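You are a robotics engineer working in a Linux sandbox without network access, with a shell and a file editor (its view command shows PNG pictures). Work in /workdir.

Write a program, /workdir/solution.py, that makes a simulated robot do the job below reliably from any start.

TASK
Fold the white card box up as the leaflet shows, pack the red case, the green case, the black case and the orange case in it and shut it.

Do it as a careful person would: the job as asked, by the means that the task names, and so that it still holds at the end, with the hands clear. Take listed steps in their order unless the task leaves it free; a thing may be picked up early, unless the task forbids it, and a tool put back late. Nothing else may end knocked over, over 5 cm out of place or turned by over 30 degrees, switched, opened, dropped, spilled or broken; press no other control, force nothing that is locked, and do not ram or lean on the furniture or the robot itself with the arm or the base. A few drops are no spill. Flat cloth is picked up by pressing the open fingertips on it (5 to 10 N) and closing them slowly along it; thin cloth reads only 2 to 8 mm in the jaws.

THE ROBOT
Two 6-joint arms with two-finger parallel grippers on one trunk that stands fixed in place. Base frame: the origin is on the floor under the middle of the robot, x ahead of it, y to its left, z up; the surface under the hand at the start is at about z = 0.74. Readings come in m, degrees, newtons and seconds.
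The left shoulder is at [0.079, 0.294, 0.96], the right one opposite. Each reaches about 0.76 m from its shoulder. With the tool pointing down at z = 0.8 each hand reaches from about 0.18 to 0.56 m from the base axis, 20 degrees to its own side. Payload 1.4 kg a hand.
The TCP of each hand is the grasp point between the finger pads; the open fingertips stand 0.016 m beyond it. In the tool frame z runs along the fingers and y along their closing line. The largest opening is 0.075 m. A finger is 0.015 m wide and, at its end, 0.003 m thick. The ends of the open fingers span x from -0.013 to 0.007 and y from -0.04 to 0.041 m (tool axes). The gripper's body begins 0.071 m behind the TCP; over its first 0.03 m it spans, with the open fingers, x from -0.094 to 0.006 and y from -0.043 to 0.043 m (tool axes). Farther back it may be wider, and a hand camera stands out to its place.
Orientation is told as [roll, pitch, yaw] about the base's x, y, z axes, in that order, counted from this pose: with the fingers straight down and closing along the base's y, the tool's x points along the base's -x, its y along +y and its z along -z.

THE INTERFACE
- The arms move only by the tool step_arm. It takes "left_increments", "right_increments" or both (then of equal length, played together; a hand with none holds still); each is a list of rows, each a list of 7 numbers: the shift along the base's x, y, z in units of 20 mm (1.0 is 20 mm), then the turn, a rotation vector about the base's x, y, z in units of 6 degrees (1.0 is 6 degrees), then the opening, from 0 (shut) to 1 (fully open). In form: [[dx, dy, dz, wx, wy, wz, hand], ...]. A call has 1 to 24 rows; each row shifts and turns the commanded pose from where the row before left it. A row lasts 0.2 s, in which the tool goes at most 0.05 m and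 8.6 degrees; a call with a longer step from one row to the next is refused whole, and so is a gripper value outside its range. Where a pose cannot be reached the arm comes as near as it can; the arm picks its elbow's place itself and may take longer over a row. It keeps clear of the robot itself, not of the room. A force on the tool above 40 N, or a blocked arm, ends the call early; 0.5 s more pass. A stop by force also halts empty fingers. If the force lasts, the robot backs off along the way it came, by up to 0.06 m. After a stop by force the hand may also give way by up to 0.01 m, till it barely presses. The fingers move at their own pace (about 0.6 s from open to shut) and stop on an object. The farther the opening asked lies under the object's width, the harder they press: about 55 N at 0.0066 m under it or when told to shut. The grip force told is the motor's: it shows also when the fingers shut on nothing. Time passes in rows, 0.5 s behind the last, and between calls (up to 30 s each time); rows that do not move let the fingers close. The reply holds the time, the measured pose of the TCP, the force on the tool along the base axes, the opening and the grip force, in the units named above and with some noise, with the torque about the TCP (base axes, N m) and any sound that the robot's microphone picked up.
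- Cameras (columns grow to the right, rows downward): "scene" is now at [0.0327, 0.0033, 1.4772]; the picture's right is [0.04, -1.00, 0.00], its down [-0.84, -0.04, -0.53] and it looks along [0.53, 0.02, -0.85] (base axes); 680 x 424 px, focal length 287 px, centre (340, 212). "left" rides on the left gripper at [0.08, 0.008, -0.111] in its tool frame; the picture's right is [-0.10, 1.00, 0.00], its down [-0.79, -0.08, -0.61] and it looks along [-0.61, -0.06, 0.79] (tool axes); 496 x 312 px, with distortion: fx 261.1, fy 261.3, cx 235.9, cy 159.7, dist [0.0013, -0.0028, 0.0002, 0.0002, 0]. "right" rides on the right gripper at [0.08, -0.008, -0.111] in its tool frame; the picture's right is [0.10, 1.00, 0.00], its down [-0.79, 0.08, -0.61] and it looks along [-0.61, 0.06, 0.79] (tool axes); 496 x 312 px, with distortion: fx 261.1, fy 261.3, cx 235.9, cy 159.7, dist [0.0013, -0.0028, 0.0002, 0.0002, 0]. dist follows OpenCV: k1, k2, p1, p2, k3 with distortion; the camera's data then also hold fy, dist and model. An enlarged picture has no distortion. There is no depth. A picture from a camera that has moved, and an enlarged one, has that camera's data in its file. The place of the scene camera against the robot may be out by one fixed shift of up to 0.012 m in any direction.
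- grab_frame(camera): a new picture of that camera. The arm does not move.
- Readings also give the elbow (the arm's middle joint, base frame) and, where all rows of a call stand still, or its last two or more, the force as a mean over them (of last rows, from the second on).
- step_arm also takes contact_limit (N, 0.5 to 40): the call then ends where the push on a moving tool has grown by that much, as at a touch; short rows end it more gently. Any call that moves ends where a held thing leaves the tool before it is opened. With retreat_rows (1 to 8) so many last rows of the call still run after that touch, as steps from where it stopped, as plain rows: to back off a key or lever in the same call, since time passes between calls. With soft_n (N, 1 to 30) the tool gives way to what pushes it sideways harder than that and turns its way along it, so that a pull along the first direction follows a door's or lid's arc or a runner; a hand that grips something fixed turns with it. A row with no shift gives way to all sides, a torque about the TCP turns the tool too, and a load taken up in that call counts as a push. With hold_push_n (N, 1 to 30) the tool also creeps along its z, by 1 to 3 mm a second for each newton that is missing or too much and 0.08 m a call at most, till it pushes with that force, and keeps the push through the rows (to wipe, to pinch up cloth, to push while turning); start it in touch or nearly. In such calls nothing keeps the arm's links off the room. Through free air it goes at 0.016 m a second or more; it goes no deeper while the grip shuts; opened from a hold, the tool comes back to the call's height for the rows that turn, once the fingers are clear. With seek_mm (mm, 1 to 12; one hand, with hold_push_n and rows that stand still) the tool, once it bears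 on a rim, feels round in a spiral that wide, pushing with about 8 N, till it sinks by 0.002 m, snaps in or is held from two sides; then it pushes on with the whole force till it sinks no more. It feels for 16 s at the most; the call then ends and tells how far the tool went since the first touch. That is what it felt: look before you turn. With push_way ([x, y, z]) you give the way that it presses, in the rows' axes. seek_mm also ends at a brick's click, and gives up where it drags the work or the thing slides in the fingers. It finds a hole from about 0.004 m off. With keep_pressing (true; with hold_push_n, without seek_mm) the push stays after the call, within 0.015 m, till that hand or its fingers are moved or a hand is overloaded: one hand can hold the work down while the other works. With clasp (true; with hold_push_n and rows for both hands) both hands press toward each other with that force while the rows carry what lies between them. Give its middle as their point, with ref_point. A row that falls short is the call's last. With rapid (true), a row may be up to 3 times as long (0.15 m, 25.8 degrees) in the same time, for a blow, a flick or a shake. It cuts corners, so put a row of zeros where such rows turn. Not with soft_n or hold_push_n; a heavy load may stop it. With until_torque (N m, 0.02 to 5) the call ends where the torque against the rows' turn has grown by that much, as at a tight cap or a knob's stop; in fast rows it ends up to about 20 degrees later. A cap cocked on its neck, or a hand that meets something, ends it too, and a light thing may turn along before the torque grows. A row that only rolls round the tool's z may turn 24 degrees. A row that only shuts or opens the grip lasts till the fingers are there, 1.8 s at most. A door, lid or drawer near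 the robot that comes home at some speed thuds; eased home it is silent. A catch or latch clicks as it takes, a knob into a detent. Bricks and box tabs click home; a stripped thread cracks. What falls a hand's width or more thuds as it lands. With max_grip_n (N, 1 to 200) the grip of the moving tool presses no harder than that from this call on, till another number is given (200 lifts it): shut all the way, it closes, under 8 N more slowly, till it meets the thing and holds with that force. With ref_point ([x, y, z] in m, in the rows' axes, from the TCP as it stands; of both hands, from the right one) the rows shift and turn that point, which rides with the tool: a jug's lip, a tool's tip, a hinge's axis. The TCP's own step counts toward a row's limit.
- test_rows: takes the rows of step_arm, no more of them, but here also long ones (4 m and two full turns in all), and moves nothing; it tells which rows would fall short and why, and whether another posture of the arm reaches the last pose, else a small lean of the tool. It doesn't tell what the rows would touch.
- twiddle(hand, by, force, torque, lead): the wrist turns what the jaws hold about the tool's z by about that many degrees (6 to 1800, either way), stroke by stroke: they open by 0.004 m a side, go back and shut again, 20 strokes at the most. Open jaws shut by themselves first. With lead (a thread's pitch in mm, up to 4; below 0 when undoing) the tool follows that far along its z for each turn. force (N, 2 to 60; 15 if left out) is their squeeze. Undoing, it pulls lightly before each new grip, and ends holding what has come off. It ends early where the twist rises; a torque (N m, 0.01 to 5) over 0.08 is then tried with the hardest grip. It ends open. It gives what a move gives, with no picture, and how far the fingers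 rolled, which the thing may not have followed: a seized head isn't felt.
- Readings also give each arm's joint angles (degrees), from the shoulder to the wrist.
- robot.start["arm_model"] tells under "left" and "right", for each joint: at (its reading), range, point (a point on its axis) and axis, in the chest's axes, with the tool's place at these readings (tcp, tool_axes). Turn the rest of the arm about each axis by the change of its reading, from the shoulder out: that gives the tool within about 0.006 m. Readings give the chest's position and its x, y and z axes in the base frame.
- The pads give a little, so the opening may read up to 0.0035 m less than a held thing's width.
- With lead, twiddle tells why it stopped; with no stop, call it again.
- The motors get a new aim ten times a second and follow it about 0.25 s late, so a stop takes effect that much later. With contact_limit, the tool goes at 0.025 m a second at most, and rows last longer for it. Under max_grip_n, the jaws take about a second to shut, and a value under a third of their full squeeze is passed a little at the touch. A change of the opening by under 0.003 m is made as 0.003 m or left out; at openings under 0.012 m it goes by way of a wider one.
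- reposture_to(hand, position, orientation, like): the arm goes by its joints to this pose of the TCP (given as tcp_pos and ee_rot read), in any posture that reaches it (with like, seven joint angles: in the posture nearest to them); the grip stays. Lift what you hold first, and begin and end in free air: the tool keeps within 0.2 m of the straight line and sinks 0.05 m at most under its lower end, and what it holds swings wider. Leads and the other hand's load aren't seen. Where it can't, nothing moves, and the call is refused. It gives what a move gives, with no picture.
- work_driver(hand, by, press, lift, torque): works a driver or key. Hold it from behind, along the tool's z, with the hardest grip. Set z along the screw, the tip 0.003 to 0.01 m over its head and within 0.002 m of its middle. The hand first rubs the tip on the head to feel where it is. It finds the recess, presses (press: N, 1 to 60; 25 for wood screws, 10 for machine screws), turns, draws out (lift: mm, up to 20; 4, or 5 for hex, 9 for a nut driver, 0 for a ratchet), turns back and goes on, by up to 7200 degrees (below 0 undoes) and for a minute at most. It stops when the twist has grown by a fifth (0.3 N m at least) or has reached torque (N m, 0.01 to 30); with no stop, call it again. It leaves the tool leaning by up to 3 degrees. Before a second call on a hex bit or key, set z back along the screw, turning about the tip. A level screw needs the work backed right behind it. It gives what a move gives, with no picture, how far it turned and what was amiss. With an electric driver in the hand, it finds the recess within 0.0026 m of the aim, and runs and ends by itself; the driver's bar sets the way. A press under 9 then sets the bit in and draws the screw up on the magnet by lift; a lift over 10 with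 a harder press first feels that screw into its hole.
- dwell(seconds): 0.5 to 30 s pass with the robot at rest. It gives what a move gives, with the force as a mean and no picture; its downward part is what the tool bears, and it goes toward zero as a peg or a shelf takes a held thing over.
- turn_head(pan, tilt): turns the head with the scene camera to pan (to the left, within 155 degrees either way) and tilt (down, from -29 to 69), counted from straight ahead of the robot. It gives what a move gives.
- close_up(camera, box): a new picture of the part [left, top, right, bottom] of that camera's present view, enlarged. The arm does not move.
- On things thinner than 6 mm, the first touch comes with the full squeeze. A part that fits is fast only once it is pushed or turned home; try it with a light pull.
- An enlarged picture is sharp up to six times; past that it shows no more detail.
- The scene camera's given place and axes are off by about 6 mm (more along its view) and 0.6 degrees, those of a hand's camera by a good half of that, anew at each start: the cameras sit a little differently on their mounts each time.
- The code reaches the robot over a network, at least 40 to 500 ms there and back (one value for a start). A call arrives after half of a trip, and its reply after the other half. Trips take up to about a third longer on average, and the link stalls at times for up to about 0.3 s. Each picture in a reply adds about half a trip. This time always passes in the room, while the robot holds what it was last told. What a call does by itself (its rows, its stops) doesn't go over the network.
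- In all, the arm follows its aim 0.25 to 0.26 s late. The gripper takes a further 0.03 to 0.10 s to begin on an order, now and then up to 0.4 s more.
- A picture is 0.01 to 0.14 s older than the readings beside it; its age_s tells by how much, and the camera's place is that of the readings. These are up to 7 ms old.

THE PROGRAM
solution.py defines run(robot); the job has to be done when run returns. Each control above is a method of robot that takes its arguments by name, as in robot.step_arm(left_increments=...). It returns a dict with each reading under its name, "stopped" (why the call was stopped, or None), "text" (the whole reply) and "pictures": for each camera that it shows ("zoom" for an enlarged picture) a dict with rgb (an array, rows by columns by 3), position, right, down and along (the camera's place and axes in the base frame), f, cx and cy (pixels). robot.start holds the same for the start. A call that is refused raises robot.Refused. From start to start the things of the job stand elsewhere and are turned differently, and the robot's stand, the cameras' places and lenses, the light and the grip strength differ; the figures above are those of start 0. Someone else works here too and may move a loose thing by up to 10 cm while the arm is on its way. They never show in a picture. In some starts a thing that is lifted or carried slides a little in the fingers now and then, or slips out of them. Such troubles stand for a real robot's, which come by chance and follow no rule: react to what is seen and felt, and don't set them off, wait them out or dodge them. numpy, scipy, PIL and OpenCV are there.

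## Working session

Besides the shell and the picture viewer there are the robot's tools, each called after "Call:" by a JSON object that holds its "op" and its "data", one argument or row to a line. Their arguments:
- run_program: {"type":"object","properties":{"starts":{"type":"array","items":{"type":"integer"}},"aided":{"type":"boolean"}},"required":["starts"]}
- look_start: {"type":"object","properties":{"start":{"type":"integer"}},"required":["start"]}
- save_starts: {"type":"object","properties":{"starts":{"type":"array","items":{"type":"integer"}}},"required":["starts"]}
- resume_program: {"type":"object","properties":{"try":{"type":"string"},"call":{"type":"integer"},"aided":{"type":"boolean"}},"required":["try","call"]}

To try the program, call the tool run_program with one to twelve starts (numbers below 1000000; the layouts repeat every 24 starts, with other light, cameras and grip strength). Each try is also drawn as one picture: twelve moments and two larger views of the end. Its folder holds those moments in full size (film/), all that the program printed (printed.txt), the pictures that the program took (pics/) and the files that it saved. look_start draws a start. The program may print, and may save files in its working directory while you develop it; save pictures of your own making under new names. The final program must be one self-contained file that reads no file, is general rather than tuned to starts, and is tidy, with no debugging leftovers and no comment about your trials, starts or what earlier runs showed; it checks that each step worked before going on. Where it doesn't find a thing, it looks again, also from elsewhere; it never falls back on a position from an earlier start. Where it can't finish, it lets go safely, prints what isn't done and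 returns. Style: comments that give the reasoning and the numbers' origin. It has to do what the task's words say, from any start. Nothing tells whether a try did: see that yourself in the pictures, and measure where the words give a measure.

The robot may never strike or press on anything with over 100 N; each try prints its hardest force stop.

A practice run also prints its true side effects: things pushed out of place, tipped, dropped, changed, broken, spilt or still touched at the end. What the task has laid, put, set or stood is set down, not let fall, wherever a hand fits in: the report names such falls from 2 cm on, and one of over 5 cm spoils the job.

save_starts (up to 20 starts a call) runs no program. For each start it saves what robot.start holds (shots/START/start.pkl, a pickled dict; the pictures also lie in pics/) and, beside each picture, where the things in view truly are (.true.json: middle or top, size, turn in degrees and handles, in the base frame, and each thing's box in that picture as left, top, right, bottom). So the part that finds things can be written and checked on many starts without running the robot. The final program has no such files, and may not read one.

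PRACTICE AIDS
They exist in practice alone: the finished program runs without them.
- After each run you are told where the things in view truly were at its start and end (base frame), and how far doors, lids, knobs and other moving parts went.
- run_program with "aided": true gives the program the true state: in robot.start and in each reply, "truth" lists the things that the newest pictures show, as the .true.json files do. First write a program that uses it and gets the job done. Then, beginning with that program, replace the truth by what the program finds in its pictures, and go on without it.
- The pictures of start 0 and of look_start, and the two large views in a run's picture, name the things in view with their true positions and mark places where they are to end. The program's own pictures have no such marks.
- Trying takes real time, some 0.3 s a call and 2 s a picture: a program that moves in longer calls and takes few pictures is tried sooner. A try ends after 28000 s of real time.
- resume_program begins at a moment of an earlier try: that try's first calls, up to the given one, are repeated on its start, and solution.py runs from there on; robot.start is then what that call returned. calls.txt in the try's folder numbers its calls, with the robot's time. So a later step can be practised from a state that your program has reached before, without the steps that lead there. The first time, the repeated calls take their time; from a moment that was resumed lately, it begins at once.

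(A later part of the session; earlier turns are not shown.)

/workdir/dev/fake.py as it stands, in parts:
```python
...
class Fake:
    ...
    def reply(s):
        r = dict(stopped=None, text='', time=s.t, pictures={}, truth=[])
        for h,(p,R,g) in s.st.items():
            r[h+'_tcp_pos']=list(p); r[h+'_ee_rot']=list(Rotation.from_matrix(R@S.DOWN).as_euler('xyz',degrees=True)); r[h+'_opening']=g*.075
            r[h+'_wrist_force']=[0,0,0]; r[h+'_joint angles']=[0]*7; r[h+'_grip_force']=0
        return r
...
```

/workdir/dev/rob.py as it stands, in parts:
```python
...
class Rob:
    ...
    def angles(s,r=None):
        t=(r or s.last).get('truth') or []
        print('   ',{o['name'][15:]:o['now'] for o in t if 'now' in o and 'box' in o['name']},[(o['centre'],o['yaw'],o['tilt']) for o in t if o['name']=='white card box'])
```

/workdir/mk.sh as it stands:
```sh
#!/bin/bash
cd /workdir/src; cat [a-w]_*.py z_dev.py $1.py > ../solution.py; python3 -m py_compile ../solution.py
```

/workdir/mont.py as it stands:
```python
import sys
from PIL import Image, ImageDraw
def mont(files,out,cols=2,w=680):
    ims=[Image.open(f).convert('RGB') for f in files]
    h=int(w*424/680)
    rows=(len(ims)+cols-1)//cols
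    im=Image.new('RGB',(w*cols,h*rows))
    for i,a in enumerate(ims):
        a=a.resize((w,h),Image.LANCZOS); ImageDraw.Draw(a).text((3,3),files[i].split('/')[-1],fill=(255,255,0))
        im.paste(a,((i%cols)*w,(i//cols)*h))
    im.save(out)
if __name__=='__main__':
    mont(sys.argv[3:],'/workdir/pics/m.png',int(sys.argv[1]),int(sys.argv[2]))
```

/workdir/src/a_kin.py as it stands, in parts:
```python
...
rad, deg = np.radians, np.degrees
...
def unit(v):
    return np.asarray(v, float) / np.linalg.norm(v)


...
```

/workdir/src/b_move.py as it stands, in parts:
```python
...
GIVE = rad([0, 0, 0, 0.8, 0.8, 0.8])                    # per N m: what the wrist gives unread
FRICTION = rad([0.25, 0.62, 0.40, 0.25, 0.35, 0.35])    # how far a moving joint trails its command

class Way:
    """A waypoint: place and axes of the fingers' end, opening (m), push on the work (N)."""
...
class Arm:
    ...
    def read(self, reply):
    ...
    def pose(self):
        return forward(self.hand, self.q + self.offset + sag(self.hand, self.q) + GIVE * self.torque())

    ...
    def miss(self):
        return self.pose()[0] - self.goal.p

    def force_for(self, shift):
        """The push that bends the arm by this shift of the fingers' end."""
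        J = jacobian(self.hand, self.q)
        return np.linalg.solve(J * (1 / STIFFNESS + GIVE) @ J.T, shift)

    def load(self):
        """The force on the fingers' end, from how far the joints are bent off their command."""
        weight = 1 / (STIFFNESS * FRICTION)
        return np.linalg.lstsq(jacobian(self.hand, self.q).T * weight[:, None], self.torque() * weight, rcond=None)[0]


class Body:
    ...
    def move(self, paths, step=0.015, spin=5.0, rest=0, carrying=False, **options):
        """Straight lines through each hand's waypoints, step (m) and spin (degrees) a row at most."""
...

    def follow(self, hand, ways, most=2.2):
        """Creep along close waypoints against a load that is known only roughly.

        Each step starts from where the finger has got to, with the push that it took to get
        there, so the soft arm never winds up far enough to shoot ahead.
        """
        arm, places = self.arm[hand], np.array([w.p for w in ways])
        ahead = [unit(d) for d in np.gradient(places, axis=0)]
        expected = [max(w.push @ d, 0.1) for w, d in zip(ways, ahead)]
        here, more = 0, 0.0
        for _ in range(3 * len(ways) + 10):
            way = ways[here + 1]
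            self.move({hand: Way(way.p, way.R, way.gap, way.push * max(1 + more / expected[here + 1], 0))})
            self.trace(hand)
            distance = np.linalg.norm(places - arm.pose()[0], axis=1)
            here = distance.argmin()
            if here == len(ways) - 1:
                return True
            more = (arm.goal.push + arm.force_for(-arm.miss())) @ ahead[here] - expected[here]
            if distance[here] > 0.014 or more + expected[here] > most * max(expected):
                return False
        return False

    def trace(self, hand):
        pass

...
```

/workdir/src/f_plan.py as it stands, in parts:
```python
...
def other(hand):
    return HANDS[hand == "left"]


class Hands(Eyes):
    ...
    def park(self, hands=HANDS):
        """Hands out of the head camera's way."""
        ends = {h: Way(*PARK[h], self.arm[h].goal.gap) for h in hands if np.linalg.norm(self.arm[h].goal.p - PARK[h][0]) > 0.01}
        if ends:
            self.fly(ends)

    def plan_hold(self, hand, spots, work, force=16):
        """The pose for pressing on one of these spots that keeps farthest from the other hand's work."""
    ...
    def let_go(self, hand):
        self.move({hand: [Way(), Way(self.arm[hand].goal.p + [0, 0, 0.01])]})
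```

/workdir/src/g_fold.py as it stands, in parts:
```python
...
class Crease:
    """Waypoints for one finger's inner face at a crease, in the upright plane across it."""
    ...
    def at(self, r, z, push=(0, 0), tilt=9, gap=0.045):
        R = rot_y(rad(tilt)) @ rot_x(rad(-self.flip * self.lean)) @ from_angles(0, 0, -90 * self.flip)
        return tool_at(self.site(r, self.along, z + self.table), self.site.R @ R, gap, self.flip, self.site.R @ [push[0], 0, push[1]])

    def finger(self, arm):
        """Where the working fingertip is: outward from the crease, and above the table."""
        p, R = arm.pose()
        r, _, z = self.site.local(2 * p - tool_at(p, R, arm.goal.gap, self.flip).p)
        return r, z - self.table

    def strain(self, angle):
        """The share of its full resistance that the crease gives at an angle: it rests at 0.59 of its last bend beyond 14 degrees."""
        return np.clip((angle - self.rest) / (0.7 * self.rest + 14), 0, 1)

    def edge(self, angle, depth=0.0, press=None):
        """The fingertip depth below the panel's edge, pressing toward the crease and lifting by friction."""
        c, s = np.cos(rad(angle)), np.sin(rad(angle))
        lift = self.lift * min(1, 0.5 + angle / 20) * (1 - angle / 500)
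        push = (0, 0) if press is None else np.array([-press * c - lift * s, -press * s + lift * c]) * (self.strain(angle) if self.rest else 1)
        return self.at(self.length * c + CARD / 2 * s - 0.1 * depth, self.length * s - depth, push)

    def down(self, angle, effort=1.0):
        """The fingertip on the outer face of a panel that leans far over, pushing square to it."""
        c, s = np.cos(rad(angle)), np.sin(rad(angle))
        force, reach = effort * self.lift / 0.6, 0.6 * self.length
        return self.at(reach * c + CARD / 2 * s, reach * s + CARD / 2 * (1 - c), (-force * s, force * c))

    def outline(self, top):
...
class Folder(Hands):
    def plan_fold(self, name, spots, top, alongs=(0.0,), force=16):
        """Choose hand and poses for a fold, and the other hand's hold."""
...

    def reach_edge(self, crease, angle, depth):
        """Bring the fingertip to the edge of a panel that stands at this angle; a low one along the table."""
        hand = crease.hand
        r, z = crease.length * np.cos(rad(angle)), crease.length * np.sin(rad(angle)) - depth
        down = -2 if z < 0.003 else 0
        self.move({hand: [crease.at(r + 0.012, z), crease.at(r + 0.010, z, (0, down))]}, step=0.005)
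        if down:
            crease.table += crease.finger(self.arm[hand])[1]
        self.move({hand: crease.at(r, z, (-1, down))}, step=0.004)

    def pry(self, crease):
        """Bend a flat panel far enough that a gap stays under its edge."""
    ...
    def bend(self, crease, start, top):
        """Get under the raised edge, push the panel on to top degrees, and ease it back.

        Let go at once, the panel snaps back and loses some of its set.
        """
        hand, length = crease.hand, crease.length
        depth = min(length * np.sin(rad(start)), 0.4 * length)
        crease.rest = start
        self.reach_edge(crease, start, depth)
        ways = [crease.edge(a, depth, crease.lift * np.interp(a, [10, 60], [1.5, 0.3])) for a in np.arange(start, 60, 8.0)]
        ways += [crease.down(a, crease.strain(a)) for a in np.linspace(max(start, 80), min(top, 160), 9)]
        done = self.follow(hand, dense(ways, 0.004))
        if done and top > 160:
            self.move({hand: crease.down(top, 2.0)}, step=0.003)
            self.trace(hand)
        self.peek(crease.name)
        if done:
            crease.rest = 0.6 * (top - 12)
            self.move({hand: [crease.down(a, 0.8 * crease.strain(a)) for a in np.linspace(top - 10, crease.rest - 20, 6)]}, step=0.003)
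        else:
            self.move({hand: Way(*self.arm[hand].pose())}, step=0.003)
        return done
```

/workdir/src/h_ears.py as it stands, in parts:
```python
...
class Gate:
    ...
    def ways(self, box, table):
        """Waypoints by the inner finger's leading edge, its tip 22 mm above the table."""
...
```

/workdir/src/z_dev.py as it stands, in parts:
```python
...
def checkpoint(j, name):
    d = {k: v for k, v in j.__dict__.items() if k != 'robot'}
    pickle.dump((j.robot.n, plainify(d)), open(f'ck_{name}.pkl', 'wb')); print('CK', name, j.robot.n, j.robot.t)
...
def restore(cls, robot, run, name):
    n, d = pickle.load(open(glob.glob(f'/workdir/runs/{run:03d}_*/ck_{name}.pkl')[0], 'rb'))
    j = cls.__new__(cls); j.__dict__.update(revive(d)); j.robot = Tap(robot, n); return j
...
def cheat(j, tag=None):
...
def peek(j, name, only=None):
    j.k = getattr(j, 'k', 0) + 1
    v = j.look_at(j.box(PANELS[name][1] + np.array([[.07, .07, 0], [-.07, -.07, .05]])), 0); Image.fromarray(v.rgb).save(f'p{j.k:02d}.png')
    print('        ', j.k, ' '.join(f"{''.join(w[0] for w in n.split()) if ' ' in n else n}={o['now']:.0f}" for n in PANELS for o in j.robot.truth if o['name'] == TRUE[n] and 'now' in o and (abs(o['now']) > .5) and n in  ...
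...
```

```bash
cd /workdir && python3 - <<'E'
p='src/g_fold.py'; s=open(p).read()
s=s.replace('''    def down(self, angle, effort=1.0):
        """The fingertip on the outer face of a panel that leans far over, pushing square to it."""''','''    def down(self, angle, effort=1.0, inward=0.0):
        """The fingertip on the panel's outer face, pushing square to it and by a share toward the crease."""''')
s=s.replace("(-force * s, force * c))","force * np.array([-s - inward * c, c - inward * s]))")
s=s.replace("ways += [crease.down(a, crease.strain(a)) for a in","ways += [crease.down(a, crease.strain(a), np.interp(a, [90, 130], [0.35, 0.1])) for a in")
open(p,'w').write(s)
E
cat > src/x1.py <<'E'
def run(robot):
    j = restore(Closer, robot, 71, 'ears'); j.k = 0; j.only = ('back wall', 'lid', 'flap', 'left wing', 'right wing')
    for name, spots, top in (('left wing', [(.135, -0.03), (.135, 0), (.17, -.03)], 176),):
        c = Crease(j.box, name, 'left', 1, 0)
        _, hold = j.plan_hold('right', spots, c.outline(135), 22)
        j.hold(other(c.hand), hold, c.at(c.length + .012, .010))
        send = j.send; j.trace = lambda h: None
        def tell_send(rows, **k):
            n = send(rows, **k); a = j.arm[c.hand]
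            print((np.array(c.finger(a)) * 1000).round(), (a.goal.push @ c.site.R)[::2].round(1), (a.load() @ c.site.R)[::2].round(1), deg(a.q).round(), deg(a.q - a.q_command).round(1), j.reply['text'].split('time')[0][:100].replace('\n', ' '))
            return n
        j.send = tell_send
        print(deg(j.arm[c.hand].droop))
        j.pry(c); j.peek(name)
        print(c.table)
        print(j.bend(c, 10, top)); j.peek(name)
E
./mk.sh x1 && echo ok
```

```text
ok
```

Call:
{"op": "resume_program", "data": {
  "try": "071_start11",
  "call": 333,
  "aided": true
}}

```text
start 11: the program ran to its end; ended at 745 s after 34 calls; force stops 0; side effects: order box lid is still touched; picture: runs/074_start11/film.png
truly, at the start (base frame, m): white card box middle [0.408, -0.022, 0.741], turned -95.0 degrees; red case middle [0.374, 0.252, 0.749], turned 41.0 degrees; white card box inside top [0.41, -0.022, 0.743], turned -95.0 degrees; green case middle [0.328, 0.166, 0.749], turned -9.0 degrees; black case middle [0.371, -0.205, 0.749], turned 134.0 degrees; orange case middle [0.516, -0.233, 0.749], turned -113.0 degrees; white card box left front ear middle [0.332, 0.093, 0.741], turned to -0.0 degrees (shut 90.0, open 0.0); white card box left side middle [0.417, 0.086, 0.741], turned to 0.0 degrees (shut 90.0, open 0.0); white card box wall top middle [0.3, -0.013, 0.741], turned to -0.0 degrees (shut 90.0, open 0.0); white card box right front ear middle [0.315, -0.123, 0.741], turned to -0.0 degrees (shut 90.0, open 0.0); white card box front wall middle [0.325, -0.015, 0.741], turned to -0.0 degrees (shut 90.0, open 0.0); white card box inner wall middle [0.276, -0.011, 0.741], turned to 0.0 degrees (shut 90.0, open 0.0); white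 card box right side middle [0.4, -0.13, 0.741], turned to 0.0 degrees (shut 90.0, open 0.0); white card box left back ear middle [0.499, 0.079, 0.741], turned to 0.0 degrees (shut 90.0, open 0.0); slim brass core middle [0.34, -0.33, 0.751], turned -90.0 degrees; white card box back wall middle [0.491, -0.028, 0.741], turned to -0.0 degrees (shut 90.0, open 0.0)
truly, at the end (base frame, m): white card box middle [0.358, 0.03, 0.742], turned -1.0 degrees; red case middle [0.408, 0.354, 0.749], turned -1.0 degrees; white card box inside top [0.358, 0.031, 0.743], turned -1.0 degrees; green case middle [0.329, 0.357, 0.749], turned -1.0 degrees; white card box left lid wing middle [0.262, 0.195, 0.745], turned to 13.6 degrees (shut 90.0, open 0.0); white card box lid middle [0.359, 0.191, 0.741], turned to 0.1 degrees (shut 90.0, open 0.0); white card box back wall middle [0.358, 0.113, 0.741], turned to -0.1 degrees (shut 90.0, open 0.0); white card box right back ear middle [0.421, 0.087, 0.764], turned to 89.8 degrees (shut 90.0, open 0.0); white card box right lid wing middle [0.457, 0.192, 0.742], turned to 2.1 degrees (shut 90.0, open 0.0); white card box lid flap middle [0.36, 0.264, 0.743], turned to 6.3 degrees (shut 90.0, open 0.0); white card box left back ear middle [0.296, 0.089, 0.764], turned to 88.1 degrees (shut 90.0, open 0.0); white card box right side middle [0.445, 0.029, 0.763], turned to 88.5 degrees (shut 90.0, open 0.0); white card box left side middle [0.27, 0.031, 0.763], turned to 88.5 degrees (shut 90.0, open 0.0); white card box inner wall middle [0.357, -0.025, 0.764], turned to 97.4 degrees (shut 90.0, open 0.0); white card box wall top middle [0.357, -0.029, 0.785], turned to 81.5 degrees (shut 90.0, open 0.0); card box leaflet middle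 [0.84, 0.154, 0.873], turned -97.0 degrees
truly, parts that move: white card box left front ear turns from 90 (shut) to 0 (open) degrees: -0 at the start, -0 to -0 on the way, -0 at the end; white card box left side turns from 90 (shut) to 0 (open) degrees: 0 at the start, 0 to 88.5 on the way, 88.5 at the end; white card box wall top turns from 90 (shut) to 0 (open) degrees: -0 at the start, -0 to 81.5 on the way, 81.5 at the end; white card box right front ear turns from 90 (shut) to 0 (open) degrees: -0 at the start, -0 to -0 on the way, -0 at the end; white card box front wall turns from 90 (shut) to 0 (open) degrees: -0 at the start, -0 to 89.4 on the way, 89.4 at the end; white card box inner wall turns from 90 (shut) to 0 (open) degrees: 0 at the start, 0 to 97.4 on the way, 97.4 at the end; white card box right side turns from 90 (shut) to 0 (open) degrees: 0 at the start, 0 to 88.5 on the way, 88.5 at the end; white card box left back ear turns from 90 (shut) to 0 (open) degrees: 0 at the start, 0 to 88.1 on the way, 88.1 at the end
6.   8. 158.   7.  93. 108.] [ 0.1 -0.5  0.4  3.5 -1.3 -0.2] 
[40.  0.] [-11.4  -2. ] [14.2 11.1] [ 16.   8. 158.   5.  94. 109.] [ 0.6  1.   3.3 17.5 -3.9 -2.7] 
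[38.  6.] [-11.8   1. ] [12.9  2.1] [ 16.   6. 158.   6.  94. 109.] [ 0.7  2.9  4.2 17.3 -3.5 -3.1] 
[37. 10.] [-11.9  -0.3] [12.7  2.5] [ 16.   5. 158.   7.  94. 109.] [ 0.7  2.5  4.2 16.8 -3.6 -3.1] 
[35. 13.] [-11.7  -1.6] [12.2  2.5] [ 16.   4. 157.   8.  94. 109.] [ 0.7  2.4  4.  16.  -3.7 -2.9] 
[33. 16.] [-11.5  -2.9] [11.8  3.1] [ 16.   4. 157.   9.  94. 109.] [ 0.8  2.1  3.7 15.2 -3.7 -2.7] 
[46.  5.] [0. 0.] [1.2 5.1] [ 17.   5. 161.   6.  94. 109.] [-0.5  0.2 -0.3  0.5 -0.  -0.5] 
         1 flap=6 lw=13 rw=2
-0.001619109036692934
[48. -0.] [ 0. -2.] [1.1 6.3] [ 17.   7. 161.   5.  94. 109.] [-0.2 -0.9  0.1  0.4 -0.3 -0.1] 
[49. -0.] [-1. -2.] [ 4.2 12.7] [ 16.   8. 158.   8.  93. 108.] [-0.2 -0.6  0.3  3.6 -1.4 -0.8] 
[34.  5.] [-1.7  0.6] [2.9 4.4] [ 16.   7. 158.   6.  93. 108.] [ 0.   1.   0.8  2.7 -0.7 -0.5] 
[34.  8.] [0. 0.] [1.3 4.5] [ 16.   6. 157.   8.  93. 108.] [ 0.1  0.7  0.1  0.6 -0.2 -0.1] 
[29. 13.] [0. 0.] [1.2 5.1] [ 16.   5. 156.   9.  93. 108.] [ 0.   0.7 -0.   0.2 -0.2 -0. ] 
[25. 17.] [0. 0.] [0.9 4.5] [ 16.   5. 156.  10.  93. 108.] [ 0.2  0.5 -0.1 -0.2 -0.1  0.1] 
[20. 23.] [0. 0.] [0.7 3.5] [ 15.   4. 154.  13.  93. 107.] [ 0.1  0.5  0.  -0.3  0.   0. ] 
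[14. 23.] [-0.1  0. ] [0.6 2.7] [ 15.   5. 153.  14.  93. 107.] [-0.1 -0.1 -0.  -0.2 -0.  -0.2] 
[ 5. 24.] [-0.8 -0. ] [1.1 3.8] [ 14.   6. 152.  13.  93. 107.] [-0.2  0.  -0.1  0.4 -0.2 -0.1] 
[-2. 22.] [0. 0.] [0.  1.4] [ 13.   8. 149.  13.  93. 106.] [-0.2 -0.2  0.2 -0.8 -0.  -0.2] 
[-5. 22.] [0. 0.] [0.2 1.8] [ 13.   9. 149.  14.  93. 105.] [-0.2 -0.1  0.1 -0.5  0.  -0.3] 
[-9. 21.] [0. 0.] [0.4 2. ] [ 13.  10. 148.  14.  93. 105.] [ 0.1 -0.1 -0.1  0.1  0.1 -0. ] 
[-13.  20.] [-0.1 -0.1] [1.  3.9] [ 13.  11. 147.  14.  93. 105.] [ 0.1 -0.  -0.5  0.7  0.1 -0.1] 
[-17.  17.] [-0.2 -0.3] [0.5 2.4] [ 13.  12. 146.  13.  93. 105.] [-0.  -0.2 -0.1  0.2 -0.  -0.2] 
[-18.  14.] [-0.1 -0.3] [0.6 2.6] [ 13.  13. 146.  12.  93. 105.] [-0.  -0.3  0.1  0.3  0.  -0.1] 
[-18.   9.] [-0.3 -1. ] [0.7 2.8] [ 13.  14. 146.  12.  93. 105.] [ 0.  -0.1 -0.1  0.6 -0.1 -0.1] 
[-12.   2.] [ -0.8 -11.6] [ 1.7 14.2] [ 12.  16. 146.  12.  94. 105.] [-0.1 -1.8 -1.3 -0.3 -1.6  0.1] 
         2 flap=6 lw=14 rw=2
[ 3. 22.] [0. 0.] [0.3 2.2] [ 14.   7. 151.  13.  93. 107.] [-0.5  0.7 -0.6  0.1 -0.  -0.4] 
True
         3 flap=6 lw=14 rw=2
```

```bash
cd /workdir && python3 - <<'E'
p='src/b_move.py'; s=open(p).read()
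s=s.replace('''            way = ways[here + 1]
            self.move({hand: Way(way.p, way.R, way.gap, way.push * max(1 + more / expected[here + 1], 0))})
''','''            way, size = ways[here + 1], expected[here + 1]
            push = way.push + (way.push * more / size if more > 0 else max(more, -size) * ahead[here + 1])
            self.move({hand: Way(way.p, way.R, way.gap, push)})
''')
open(p,'w').write(s)
p='src/g_fold.py'; s=open(p).read()
a=s.index('    def reach_edge'); b=s.index('    def pry')
s=s[:a]+'''    def reach_edge(self, crease, angle, depth):
        """Bring the fingertip to the edge of a panel that stands at this angle; a flat one along the table."""
        hand = crease.hand
        r, z = crease.length * np.cos(rad(angle)), crease.length * np.sin(rad(angle)) - depth
        down = 0 if angle else -2
        self.move({hand: [crease.at(r + 0.012, z), crease.at(r + 0.010, z, (0, down))]}, step=0.005)
        if down:
            crease.table += crease.finger(self.arm[hand])[1]
        self.move({hand: crease.at(r, z, (-1, down / 2))}, step=0.004)

'''+s[b:]
s=s.replace("depth = min(length * np.sin(rad(start)), 0.4 * length)","depth = min(length * np.sin(rad(start)) - 0.001, 0.4 * length)")
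open(p,'w').write(s)
E
cat > src/x1.py <<'E'
def run(robot):
    j = restore(Closer, robot, 71, 'ears'); j.k = 0; j.only = ('back wall', 'lid', 'flap', 'left wing', 'right wing')
    for name, spots, top in (('left wing', [(.135, -0.03), (.135, 0), (.17, -.03)], 176), ('right wing', [(.135, 0.03), (.135, 0), (.17, .03)], 176), ('flap', [(.13, 0), (.13, .04), (.13, -.04)], 98)):
        if name == 'left wing':
            c = Crease(j.box, name, 'left', 1, 0)
            _, hold = j.plan_hold('right', spots, c.outline(135), 22)
        else:
            score, c, hold = j.plan_fold(name, spots, 135, force=22)
        j.hold(other(c.hand), hold, c.at(c.length + .012, .010))
        j.pry(c); j.peek(name)
        j.trace = lambda h: print(' ', (np.array(c.finger(j.arm[h])) * 1000).round(), (j.arm[h].goal.push @ c.site.R)[::2].round(1), end='')
        print(j.bend(c, 10, top)); j.peek(name); del j.trace
        j.let_go(other(c.hand)); j.angles[name] = 95; j.park(); cheat(j, name)
    checkpoint(j, 'flap')
E
./mk.sh x1 && echo ok
```

```text
ok
```

Call:
{"op": "resume_program", "data": {
  "try": "071_start11",
  "call": 333,
  "aided": true
}}

```text
start 11: the program ran to its end; ended at 862 s after 101 calls; force stops 0; side effects: none; picture: runs/075_start11/film.png
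truly, at the start (base frame, m): white card box middle [0.408, -0.022, 0.741], turned -95.0 degrees; red case middle [0.374, 0.252, 0.749], turned 41.0 degrees; white card box inside top [0.41, -0.022, 0.743], turned -95.0 degrees; green case middle [0.328, 0.166, 0.749], turned -9.0 degrees; black case middle [0.371, -0.205, 0.749], turned 134.0 degrees; orange case middle [0.516, -0.233, 0.749], turned -113.0 degrees; white card box left front ear middle [0.332, 0.093, 0.741], turned to -0.0 degrees (shut 90.0, open 0.0); white card box left side middle [0.417, 0.086, 0.741], turned to 0.0 degrees (shut 90.0, open 0.0); white card box wall top middle [0.3, -0.013, 0.741], turned to -0.0 degrees (shut 90.0, open 0.0); white card box right front ear middle [0.315, -0.123, 0.741], turned to -0.0 degrees (shut 90.0, open 0.0); white card box front wall middle [0.325, -0.015, 0.741], turned to -0.0 degrees (shut 90.0, open 0.0); white card box inner wall middle [0.276, -0.011, 0.741], turned to 0.0 degrees (shut 90.0, open 0.0); white card box right side middle [0.4, -0.13, 0.741], turned to 0.0 degrees (shut 90.0, open 0.0); white card box left back ear middle [0.499, 0.079, 0.741], turned to 0.0 degrees (shut 90.0, open 0.0); slim brass core middle [0.34, -0.33, 0.751], turned -90.0 degrees; white card box back wall middle [0.491, -0.028, 0.741], turned to -0.0 degrees (shut 90.0, open 0.0)
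truly, at the end (base frame, m): white card box middle [0.357, 0.028, 0.742], turned -1.0 degrees; red case middle [0.408, 0.354, 0.749], turned -1.0 degrees; white card box inside top [0.357, 0.029, 0.743], turned -1.0 degrees; green case middle [0.329, 0.357, 0.749], turned -1.0 degrees; black case middle [0.269, -0.268, 0.749], turned -1.0 degrees; orange case middle [0.516, -0.233, 0.749], turned -113.0 degrees; stout brass core middle [0.34, -0.39, 0.751], turned -90.0 degrees; slim brass core middle [0.34, -0.33, 0.751], turned -90.0 degrees; pressure plate middle [0.325, -0.5, 0.744], turned -90.0 degrees; white card box lid flap middle [0.36, 0.256, 0.755], turned to 52.0 degrees (shut 90.0, open 0.0); yellow mould half middle [0.43, -0.36, 0.748], turned -90.0 degrees; white card box left lid wing middle [0.262, 0.193, 0.745], turned to 14.0 degrees (shut 90.0, open 0.0); mould clamp middle [0.46, -0.5, 0.776], turned -90.0 degrees; thumb nut middle [0.34, -0.615, 0.747], turned -90.0 degrees; white card box lid middle [0.359, 0.189, 0.742], turned to 0.1 degrees (shut 90.0, open 0.0); brass sprue bush middle [0.52, -0.36, 0.762], turned -90.0 degrees
truly, parts that move: white card box left front ear turns from 90 (shut) to 0 (open) degrees: -0 at the start, -0 to -0 on the way, -0 at the end; white card box left side turns from 90 (shut) to 0 (open) degrees: 0 at the start, 0 to 88.6 on the way, 88.6 at the end; white card box wall top turns from 90 (shut) to 0 (open) degrees: -0 at the start, -0 to 81.5 on the way, 81.5 at the end; white card box right front ear turns from 90 (shut) to 0 (open) degrees: -0 at the start, -0 to -0 on the way, -0 at the end; white card box front wall turns from 90 (shut) to 0 (open) degrees: -0 at the start, -0 to 89.4 on the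 way, 89.4 at the end; white card box inner wall turns from 90 (shut) to 0 (open) degrees: 0 at the start, 0 to 97.4 on the way, 97.4 at the end; white card box right side turns from 90 (shut) to 0 (open) degrees: 0 at the start, 0 to 88.5 on the way, 88.5 at the end; white card box left back ear turns from 90 (shut) to 0 (open) degrees: 0 at the start, 0 to 88.1 on the way, 88.1 at the end
         1 flap=6 lw=14 rw=2
  [33.  6.] [-1.7  0.6]  [32.  9.] [-2.5 -1. ]  [31. 11.] [-2.8 -1.5]  [30. 15.] [-3.4 -0.5]  [30. 18.] [-2.6 -0.9]  [30. 18.] [-2.3 -1.2]  [13. 22.] [-1.9 -1.7]  [-16.  30.] [-2.7  0.2]         2 flap=6 lw=14 rw=2
False
         3 flap=6 lw=14 rw=2
> left wing 753 (0.3611, 0.0338, 89.3 deg) 0 ls=90 lfe=90 rs=90 rfe=90 rbe=79 fw=90 wt=90 iw=90 lbe=80 flap=6 lw=14 rw=2
         4 flap=6 lw=14 rw=11
  [30.  3.] [-1.7  0.6]  [29.  9.] [-4.3  1.2]  [28. 11.] [-4.7  1.1]  [26. 15.] [-5.2  1. ]  [24. 17.] [-4.9  0.8]  [20. 21.] [-5.   0.8]  [10. 25.] [-5.4  0.3]  [-3. 23.] [-5.7 -0.7]  [-13.  21.] [-4.  -3.2]  [-20.  16.] [-2.8 -4.1]  [-24.   9.] [-1.  -4.9]  [-26.   3.] [ -0.8 -11.6]         5 flap=6 lw=14 rw=172
True
         6 flap=6 lw=14 rw=94
> right wing 812 (0.3611, 0.0338, 89.3 deg) 0 ls=90 lfe=90 rs=90 rfe=90 rbe=79 fw=90 wt=90 iw=90 lbe=80 flap=6 lw=14 rw=95
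         7 flap=14 lw=14 rw=94
  [33.  3.] [-2.5  0.8]  [31. 10.] [-6.4  1.8]  [27. 16.] [-6.3  0.7]  [25. 18.] [-5.4  0.1]  [22. 20.] [-4.8  0.1]  [20. 23.] [-4.2  0.4]  [17. 24.] [-4.4  0.6]  [ 9. 24.] [-5.5  0.2]  [ 3. 24.] [-5.7 -1.2]  [-1. 22.] [-4.7 -4. ]         8 flap=101 lw=14 rw=94
True
         9 flap=56 lw=14 rw=94
> flap 861 (0.3611, 0.0318, 89.3 deg) 0 ls=90 lfe=90 rs=90 rfe=90 rbe=79 fw=90 wt=90 iw=90 lbe=80 flap=52 lw=14 rw=95
CK flap 434 861.4
```

```bash
cd /workdir && python3 - <<'E'
p='src/b_move.py'; s=open(p).read()
s=s.replace('''            push = way.push + (way.push * more / size if more > 0 else max(more, -size) * ahead[here + 1])
''','''            spring = arm.force_for(ahead[here + 1])
            push = way.push + (way.push * more / size if more > 0 else max(more, -size) * spring / (spring @ ahead[here + 1]))
''')
s=s.replace('''        here, more = 0, 0.0
        for _ in range(3''','''        here, more = 0, 0.0
        self.move({hand: ways[0]}, step=0.004)
        for _ in range(3''')
open(p,'w').write(s)
p='src/g_fold.py'; s=open(p).read()
s=s.replace('''        lift = self.lift * min(1, 0.5 + angle / 20) * (1 - angle / 500)
        push = (0, 0) if press is None else np.array([-press * c - lift * s, -press * s + lift * c]) * (self.strain(angle) if self.rest else 1)
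''','''        lift = self.lift * (self.strain(angle) if self.rest else min(1, 0.5 + angle / 20)) * (1 - angle / 500)
        push = (0, 0) if press is None else (-press * c - lift * s, -press * s + lift * c)
''')
s=s.replace("crease.lift * np.interp(a, [10, 60], [1.5, 0.3]))","crease.lift * np.interp(a, [20, 60], [1.5, 0.3]))")
open(p,'w').write(s)
E
./mk.sh x1 && echo ok
```

```text
ok
```

Call:
{"op": "resume_program", "data": {
  "try": "071_start11",
  "call": 333,
  "aided": true
}}

```text
start 11: the program ran to its end; ended at 912 s after 165 calls; force stops 0; side effects: none; picture: runs/076_start11/film.png
truly, at the start (base frame, m): white card box middle [0.408, -0.022, 0.741], turned -95.0 degrees; red case middle [0.374, 0.252, 0.749], turned 41.0 degrees; white card box inside top [0.41, -0.022, 0.743], turned -95.0 degrees; green case middle [0.328, 0.166, 0.749], turned -9.0 degrees; black case middle [0.371, -0.205, 0.749], turned 134.0 degrees; orange case middle [0.516, -0.233, 0.749], turned -113.0 degrees; white card box left front ear middle [0.332, 0.093, 0.741], turned to -0.0 degrees (shut 90.0, open 0.0); white card box left side middle [0.417, 0.086, 0.741], turned to 0.0 degrees (shut 90.0, open 0.0); white card box wall top middle [0.3, -0.013, 0.741], turned to -0.0 degrees (shut 90.0, open 0.0); white card box right front ear middle [0.315, -0.123, 0.741], turned to -0.0 degrees (shut 90.0, open 0.0); white card box front wall middle [0.325, -0.015, 0.741], turned to -0.0 degrees (shut 90.0, open 0.0); white card box inner wall middle [0.276, -0.011, 0.741], turned to 0.0 degrees (shut 90.0, open 0.0); white card box right side middle [0.4, -0.13, 0.741], turned to 0.0 degrees (shut 90.0, open 0.0); white card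 box left back ear middle [0.499, 0.079, 0.741], turned to 0.0 degrees (shut 90.0, open 0.0); slim brass core middle [0.34, -0.33, 0.751], turned -90.0 degrees; white card box back wall middle [0.491, -0.028, 0.741], turned to -0.0 degrees (shut 90.0, open 0.0)
truly, at the end (base frame, m): white card box middle [0.351, 0.027, 0.742], turned 3.0 degrees; red case middle [0.408, 0.354, 0.749], turned -1.0 degrees; white card box inside top [0.351, 0.029, 0.743], turned 3.0 degrees; green case middle [0.329, 0.357, 0.749], turned -1.0 degrees; black case middle [0.269, -0.268, 0.749], turned -1.0 degrees; orange case middle [0.516, -0.233, 0.749], turned -113.0 degrees; stout brass core middle [0.34, -0.39, 0.751], turned -90.0 degrees; slim brass core middle [0.34, -0.33, 0.751], turned -90.0 degrees; pressure plate middle [0.325, -0.5, 0.744], turned -90.0 degrees; white card box lid flap middle [0.34, 0.255, 0.755], turned to 50.6 degrees (shut 90.0, open 0.0); yellow mould half middle [0.43, -0.36, 0.748], turned -90.0 degrees; white card box left lid wing middle [0.262, 0.187, 0.757], turned to 92.4 degrees (shut 90.0, open 0.0); mould clamp middle [0.46, -0.5, 0.776], turned -90.0 degrees; white card box lid middle [0.343, 0.188, 0.742], turned to 0.1 degrees (shut 90.0, open 0.0); thumb nut middle [0.34, -0.615, 0.747], turned -90.0 degrees; brass sprue bush middle [0.52, -0.36, 0.762], turned -90.0 degrees
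truly, parts that move: white card box left front ear turns from 90 (shut) to 0 (open) degrees: -0 at the start, -0 to -0 on the way, -0 at the end; white card box left side turns from 90 (shut) to 0 (open) degrees: 0 at the start, 0 to 88.6 on the way, 88.6 at the end; white card box wall top turns from 90 (shut) to 0 (open) degrees: -0 at the start, -0 to 81.5 on the way, 81.5 at the end; white card box right front ear turns from 90 (shut) to 0 (open) degrees: -0 at the start, -0 to -0 on the way, -0 at the end; white card box front wall turns from 90 (shut) to 0 (open) degrees: -0 at the start, -0 to 89.4 on the way, 89.4 at the end; white card box inner wall turns from 90 (shut) to 0 (open) degrees: 0 at the start, 0 to 97.5 on the way, 97.5 at the end; white card box right side turns from 90 (shut) to 0 (open) degrees: 0 at the start, 0 to 88.6 on the way, 88.6 at the end; white card box left back ear turns from 90 (shut) to 0 (open) degrees: 0 at the start, 0 to 88.1 on the way, 88 at the end
. 26.] [-6.  -0.3]  [-11.  23.] [-4.4 -0.9]  [-16.  20.] [-3.4 -1.8]  [-20.  14.] [-2.  -3.7]  [-21.  11.] [-1.1 -4.5]  [-22.   4.] [ -0.8 -11.6]         2 flap=6 lw=172 rw=2
True
         3 flap=6 lw=92 rw=2
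> left wing 762 (0.3611, 0.0338, 89.3 deg) 0 ls=90 lfe=90 rs=90 rfe=90 rbe=79 fw=90 wt=90 iw=90 lbe=80 flap=6 lw=92 rw=2
         4 flap=6 lw=92 rw=14
  [30.  3.] [-5.3 -0.5]  [28.  8.] [-6.6  0. ]  [27. 11.] [-5.8  0.5]  [24. 14.] [-5.4  0.6]  [22. 16.] [-4.8  0.5]  [17. 20.] [-4.8  0.5]  [ 5. 24.] [-5.  -0.3]  [ 3. 21.] [-4.  -2.4]  [ 3. 21.] [-4.  -2.6]  [ 3. 21.] [-3.9 -2.6]  [ 3. 21.] [-3.9 -2.7]  [ 3. 21.] [-3.8 -2.7]  [ 3. 21.] [-3.8 -2.7]  [ 2. 21.] [-3.7 -2.7]  [ 3. 21.] [-3.7 -2.7]  [ 2. 21.] [-3.6 -2.8]  [ 3. 20.] [-3.5 -2.8]  [ 3. 20.] [-3.5 -2.8]  [ 3. 20.] [-3.5 -2.8]  [ 3. 20.] [-3.5 -2.8]  [ 3. 20.] [-3.5 -2.8]  [ 3. 20.] [-3.5 -2.8]  [ 3. 20.] [-3.5 -2.8]  [ 3. 20.] [-3.5 -2.8]  [ 3. 20.] [-3.5 -2.8]  [ 3. 20.] [-3.5 -2.8]  [ 3. 20.] [-3.5 -2.8]  [ 3. 20.] [-3.5 -2.8]  [ 3. 20.] [-3.5 -2.8]  [ 3. 20.] [-3.5 -2.8]  [ 3. 20.] [-3.5 -2.8]  [ 3. 20.] [-3.4 -2.8]  [ 3. 20.] [-3.4 -2.8]  [ 3. 20.] [-3.4 -2.8]  [ 3. 20.] [-3.4 -2.9]  [ 3. 20.] [-3.4 -2.9]  [ 3. 20.] [-3.3 -2.9]  [ 3. 20.] [-3.3 -2.9]  [ 3. 20.] [-3.3 -2.9]  [ 2. 20.] [-3.3 -2.9]  [ 3. 20.] [-3.2 -2.9]  [ 3. 20.] [-3.2 -2.9]  [ 3. 20.] [-3.2 -2.9]  [ 3. 20.] [-3.2 -2.9]  [ 3. 20.] [-3.2 -2.9]  [ 3. 20.] [-3.2 -2.9]  [ 3. 20.] [-3.2 -2.9]  [ 3. 20.] [-3.2 -2.9]  [ 3. 20.] [-3.1 -2.9]  [ 3. 20.] [-3.1 -2.9]  [ 3. 20.] [-3.1 -2.9]  [ 3. 20.] [-3.1 -2.9]  [ 3. 20.] [-3.1 -3. ]  [ 3. 20.] [-3. -3.]  [ 3. 20.] [-3. -3.]  [ 3. 20.] [-3. -3.]  [ 2. 20.] [-3. -3.]  [ 2. 20.] [-2.9 -3. ]  [ 2. 20.] [-2.9 -3. ]  [ 2. 20.] [-2.8 -3. ]  [ 2. 20.] [-2.8 -3. ]  [ 2. 20.] [-2.8 -3. ]  [ 2. 19.] [-2.7 -3. ]  [ 2. 20.] [-2.7 -3.1]  [ 2. 20.] [-2.6 -3.1]  [ 2. 20.] [-2.5 -3.1]  [ 2. 20.] [-2.5 -3.1]         5 flap=6 lw=92 rw=83
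False
         6 flap=6 lw=92 rw=70
> right wing 865 (0.3551, 0.0328, 93.3 deg) 0 ls=90 lfe=90 rs=90 rfe=90 rbe=79 fw=90 wt=90 iw=90 lbe=80 flap=6 lw=92 rw=48
         7 flap=15 lw=92 rw=48
  [35.  4.] [-8.1 -0.8]  [32. 11.] [-9.4 -0. ]  [29. 14.] [-7.3 -0.8]  [26. 17.] [-6.5 -0.7]  [22. 21.] [-5.7 -0.2]  [19. 23.] [-4.7 -0.2]  [ 8. 25.] [-5.6  1.1]  [ 0. 26.] [-5.9  0.9]         8 flap=96 lw=92 rw=48
True
         9 flap=55 lw=92 rw=48
> flap 912 (0.3551, 0.0308, 93.3 deg) 0 ls=90 lfe=90 rs=90 rfe=90 rbe=79 fw=90 wt=90 iw=90 lbe=80 flap=51 lw=92 rw=48
CK flap 498 911.8
```

```bash
cd /workdir && python3 - <<'E'
p='src/b_move.py'; s=open(p).read()
a=s.index('    def follow(self'); b=s.index('    def trace(self')
s=s[:a]+'''    def follow(self, hand, ways, most=2.2):
        """Creep along close waypoints against a load that is known only roughly.

        Each step aims just beyond where the finger has got to, and its lag or lead corrects the
        push, so the soft arm never winds up far enough to shoot ahead.
        """
        arm, places = self.arm[hand], np.array([w.p for w in ways])
        ahead = [unit(d) for d in np.gradient(places, axis=0)]
        expected = [max(w.push @ d, 1.0) for w, d in zip(ways, ahead)]
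        here, more = 0, 0.0
        self.move({hand: ways[0]}, step=0.004)
        for _ in range(2 * len(ways) + 10):
            way, direction, size = ways[here + 1], ahead[here + 1], expected[here + 1]
            self.move({hand: Way(way.p, way.R, way.gap, way.push + more * (way.push / size if more > 0 else direction))})
            self.trace(hand)
            more = max(more - SOFTEST * arm.miss() @ direction, -size)
            distance = np.linalg.norm(places - arm.pose()[0], axis=1)
            here = distance.argmin()
            if here == len(ways) - 1:
                return True
            if distance[here] > 0.014 or more + size > most * max(expected):
                break
        return False

'''+s[b:]
s=s.replace("FRICTION = rad(","SOFTEST = 180                                           # N per m, across the tool\nFRICTION = rad(")
open(p,'w').write(s)
E
./mk.sh x1 && echo ok
```

```text
ok
```

Call:
{"op": "resume_program", "data": {
  "try": "071_start11",
  "call": 333,
  "aided": true
}}

```text
start 11: the program crashed; ended at 813 s after 84 calls; force stops 1, the hardest at 40 N; side effects: order box lid is still touched; order box right dust is still touched; picture: runs/077_start11/film.png
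truly, at the start (base frame, m): white card box middle [0.408, -0.022, 0.741], turned -95.0 degrees; red case middle [0.374, 0.252, 0.749], turned 41.0 degrees; white card box inside top [0.41, -0.022, 0.743], turned -95.0 degrees; green case middle [0.328, 0.166, 0.749], turned -9.0 degrees; black case middle [0.371, -0.205, 0.749], turned 134.0 degrees; orange case middle [0.516, -0.233, 0.749], turned -113.0 degrees; white card box left front ear middle [0.332, 0.093, 0.741], turned to -0.0 degrees (shut 90.0, open 0.0); white card box left side middle [0.417, 0.086, 0.741], turned to 0.0 degrees (shut 90.0, open 0.0); white card box wall top middle [0.3, -0.013, 0.741], turned to -0.0 degrees (shut 90.0, open 0.0); white card box right front ear middle [0.315, -0.123, 0.741], turned to -0.0 degrees (shut 90.0, open 0.0); white card box front wall middle [0.325, -0.015, 0.741], turned to -0.0 degrees (shut 90.0, open 0.0); white card box inner wall middle [0.276, -0.011, 0.741], turned to 0.0 degrees (shut 90.0, open 0.0); white card box right side middle [0.4, -0.13, 0.741], turned to 0.0 degrees (shut 90.0, open 0.0); white card box left back ear middle [0.499, 0.079, 0.741], turned to 0.0 degrees (shut 90.0, open 0.0); slim brass core middle [0.34, -0.33, 0.751], turned -90.0 degrees; white card box back wall middle [0.491, -0.028, 0.741], turned to -0.0 degrees (shut 90.0, open 0.0)
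truly, at the end (base frame, m): white card box middle [0.358, 0.029, 0.742], turned -1.0 degrees; red case middle [0.408, 0.354, 0.749], turned -1.0 degrees; green case middle [0.329, 0.357, 0.749], turned -1.0 degrees; orange case middle [0.516, -0.233, 0.749], turned -113.0 degrees; white card box right lid wing middle [0.426, 0.192, 0.745], turned to 166.6 degrees (shut 90.0, open 0.0); white card box lid middle [0.36, 0.191, 0.741], turned to 0.0 degrees (shut 90.0, open 0.0); white card box back wall middle [0.359, 0.113, 0.742], turned to -0.1 degrees (shut 90.0, open 0.0); white card box left lid wing middle [0.278, 0.195, 0.757], turned to 92.2 degrees (shut 90.0, open 0.0); white card box lid flap middle [0.361, 0.264, 0.743], turned to 6.3 degrees (shut 90.0, open 0.0); white card box left back ear middle [0.296, 0.089, 0.764], turned to 88.1 degrees (shut 90.0, open 0.0); white card box right back ear middle [0.421, 0.087, 0.764], turned to 89.7 degrees (shut 90.0, open 0.0); white card box left side middle [0.271, 0.031, 0.763], turned to 88.6 degrees (shut 90.0, open 0.0); white card box right side middle [0.445, 0.028, 0.763], turned to 88.5 degrees (shut 90.0, open 0.0); white card box wall top middle [0.357, -0.029, 0.785], turned to 81.5 degrees (shut 90.0, open 0.0); card box leaflet middle [0.84, 0.154, 0.873], turned -97.0 degrees
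truly, parts that move: white card box left front ear turns from 90 (shut) to 0 (open) degrees: -0 at the start, -0 to -0 on the way, -0 at the end; white card box left side turns from 90 (shut) to 0 (open) degrees: 0 at the start, 0 to 88.6 on the way, 88.6 at the end; white card box wall top turns from 90 (shut) to 0 (open) degrees: -0 at the start, -0 to 81.5 on the way, 81.5 at the end; white card box right front ear turns from 90 (shut) to 0 (open) degrees: -0 at the start, -0 to -0 on the way, -0 at the end; white card box front wall turns from 90 (shut) to 0 (open) degrees: -0 at the start, -0 to 89.4 on the way, 89.4 at the end; white card box inner wall turns from 90 (shut) to 0 (open) degrees: 0 at the start, 0 to 97.4 on the way, 97.4 at the end; white card box right side turns from 90 (shut) to 0 (open) degrees: 0 at the start, 0 to 88.5 on the way, 88.5 at the end; white card box left back ear turns from 90 (shut) to 0 (open) degrees: 0 at the start, 0 to 88.1 on the way, 88.1 at the end
         1 flap=6 lw=13 rw=2
  [33.  4.] [-5.3 -0.5]  [32.  8.] [-5.8  0. ]  [31. 11.] [-5.6  0.5]  [29. 15.] [-5.5  0.6]  [26. 19.] [-5.2  0.5]  [22. 21.] [-4.7  0.5]  [19. 24.] [-4.1  0.7]  [14. 24.] [-4.7  0.2]  [ 6. 24.] [-5.2 -0.3]  [-4. 23.] [-5.4 -1.3]  [-5. 21.] [-2.8 -2.8]  [-5. 21.] [-3.2 -2.9]  [-5. 21.] [-3.6 -3. ]  [-5. 21.] [-3.9 -3.2]  [-7. 20.] [-4.3 -3.4]  [-11.  18.] [-3.9 -3.8]  [-14.  16.] [-3.1 -4.4]  [-17.  14.] [-2.2 -4.9]  [-19.  11.] [-1.2 -5.3]  [-21.   4.] [ -0.8 -11.6]         2 flap=6 lw=172 rw=2
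True
         3 flap=6 lw=92 rw=2
> left wing 765 (0.3621, 0.0328, 89.3 deg) 0 ls=90 lfe=90 rs=90 rfe=90 rbe=79 fw=90 wt=90 iw=90 lbe=80 flap=6 lw=92 rw=2
         4 flap=6 lw=92 rw=14
  [31.  4.] [-5.3 -0.5]  [30.  7.] [-5.6  0. ]  [28. 11.] [-5.4  0.5]  [25. 14.] [-5.1  0.6]  [24. 15.] [-4.4  0.4]  [22. 17.] [-4.8  0.5]  [20. 20.] [-4.1  0.5]  [16. 22.] [-3.4  0.6]  [ 9. 25.] [-4.3 -0.2]  [-6. 23.] [-5.1 -1.3]  [-6. 21.] [-2.4 -2.6]  [-5. 20.] [-2.4 -2.8]  [-5. 19.] [-3.6 -3.1]  [-6. 19.] [-3.9 -3.2]  [-10.  18.] [-3.7 -3.7]  [-12.  17.] [-3.1 -4.3]  [-11.  15.] [-2.3 -5.1]  [-11.  15.] [-2.7 -5.8]  [-13.  13.] [-3.  -6.4]  [-16.  11.] [-3.2 -6.7]  [-17.  10.] [-1.8 -6.9]Traceback (most recent call last):
  File "<frozen runpy>", line 203, in _run_module_as_main
  File "<frozen runpy>", line 88, in _run_code
  File "solution.py", line 1390, in run
    print(j.bend(c, 10, top)); j.peek(name); del j.trace
          ~~~~~~^^^^^^^^^^^^
  File "solution.py", line 1007, in bend
    self.move({hand: crease.down(top, 2.0)}, step=0.003)
    ~~~~~~~~~^^^^^^^^^^^^^^^^^^^^^^^^^^^^^^^^^^^^^^^^^^^
  File "solution.py", line 295, in move
    done = self.send({h: [self.arm[h].row(g) for g in goals[h]] for h in paths}, **options)
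  File "solution.py", line 269, in send
    raise Trouble(f"a move was cut short: {stop}")
<run_path>.Trouble: a move was cut short: stopped in row 2 (left hand): the force on the tool passed its limit at 40 N (the readings are from after the stop); the commanded pose is now the measured one
```

```bash
cd /workdir && ls runs/077_start11/film | tail -n 4; python3 mont.py 2 680 $(ls runs/077_start11/film/* | tail -n 2)
```

```text
08_812s.png
09_812s.png
10_813s.png
11_813s.png
```

View /workdir/pics/m.png

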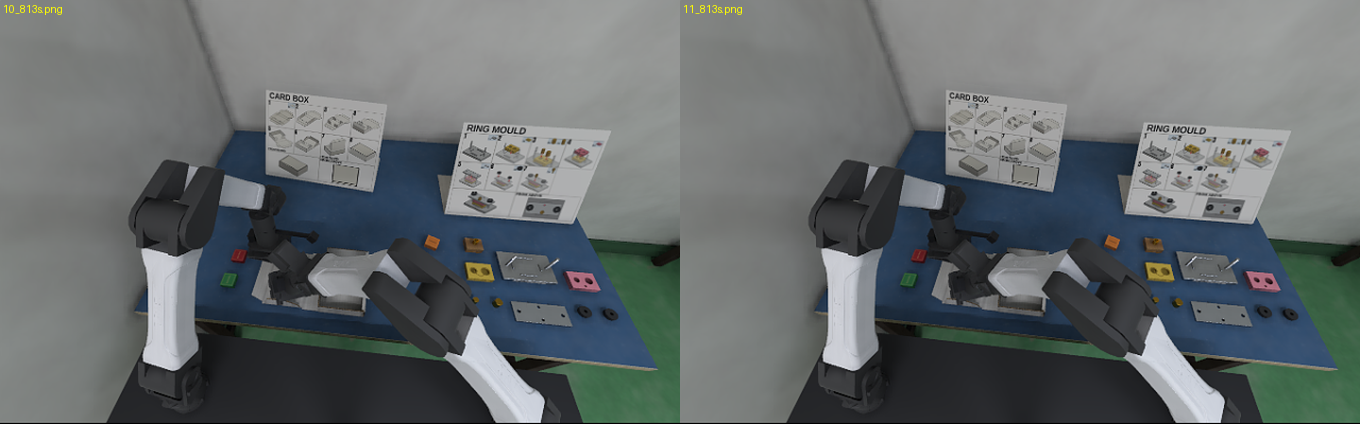

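```bash
cd /workdir && cat > src/x1.py <<'E'
def run(robot):
    j = restore(Closer, robot, 71, 'ears'); j.k = 0; j.only = ('back wall', 'lid', 'flap', 'left wing', 'right wing')
    for name, spots, top in (('left wing', [(.135, -0.03), (.135, 0), (.17, -.03)], 176), ('right wing', [(.135, 0.03), (.135, 0), (.17, .03)], 176), ('flap', [(.13, 0), (.13, .04), (.13, -.04)], 98)):
        if name == 'left wing':
            c = Crease(j.box, name, 'left', 1, 0)
            _, hold = j.plan_hold('right', spots, c.outline(135), 22)
        else:
            score, c, hold = j.plan_fold(name, spots, 135, force=22)
        j.hold(other(c.hand), hold, c.at(c.length + .012, .010))
        print(c.hand, c.flip, c.lean, deg(j.arm[c.hand].q).round(), j.arm[other(c.hand)].force)
        j.pry(c); j.peek(name)
        j.trace = lambda h: name == 'right wing' and print(' ', (np.array(c.finger(j.arm[h])) * 1000).round(), (j.arm[h].goal.push @ c.site.R)[::2].round(1), (j.arm[h].force @ c.site.R).round(), end='')
        try: print(j.bend(c, 10, top))
        except Trouble: print(j.reply['text'][:700]); return
        j.peek(name); del j.trace
        j.let_go(other(c.hand)); j.angles[name] = 95; j.park(); cheat(j, name)
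    checkpoint(j, 'flap')
E
./mk.sh x1 && echo ok
```

```text
ok
```

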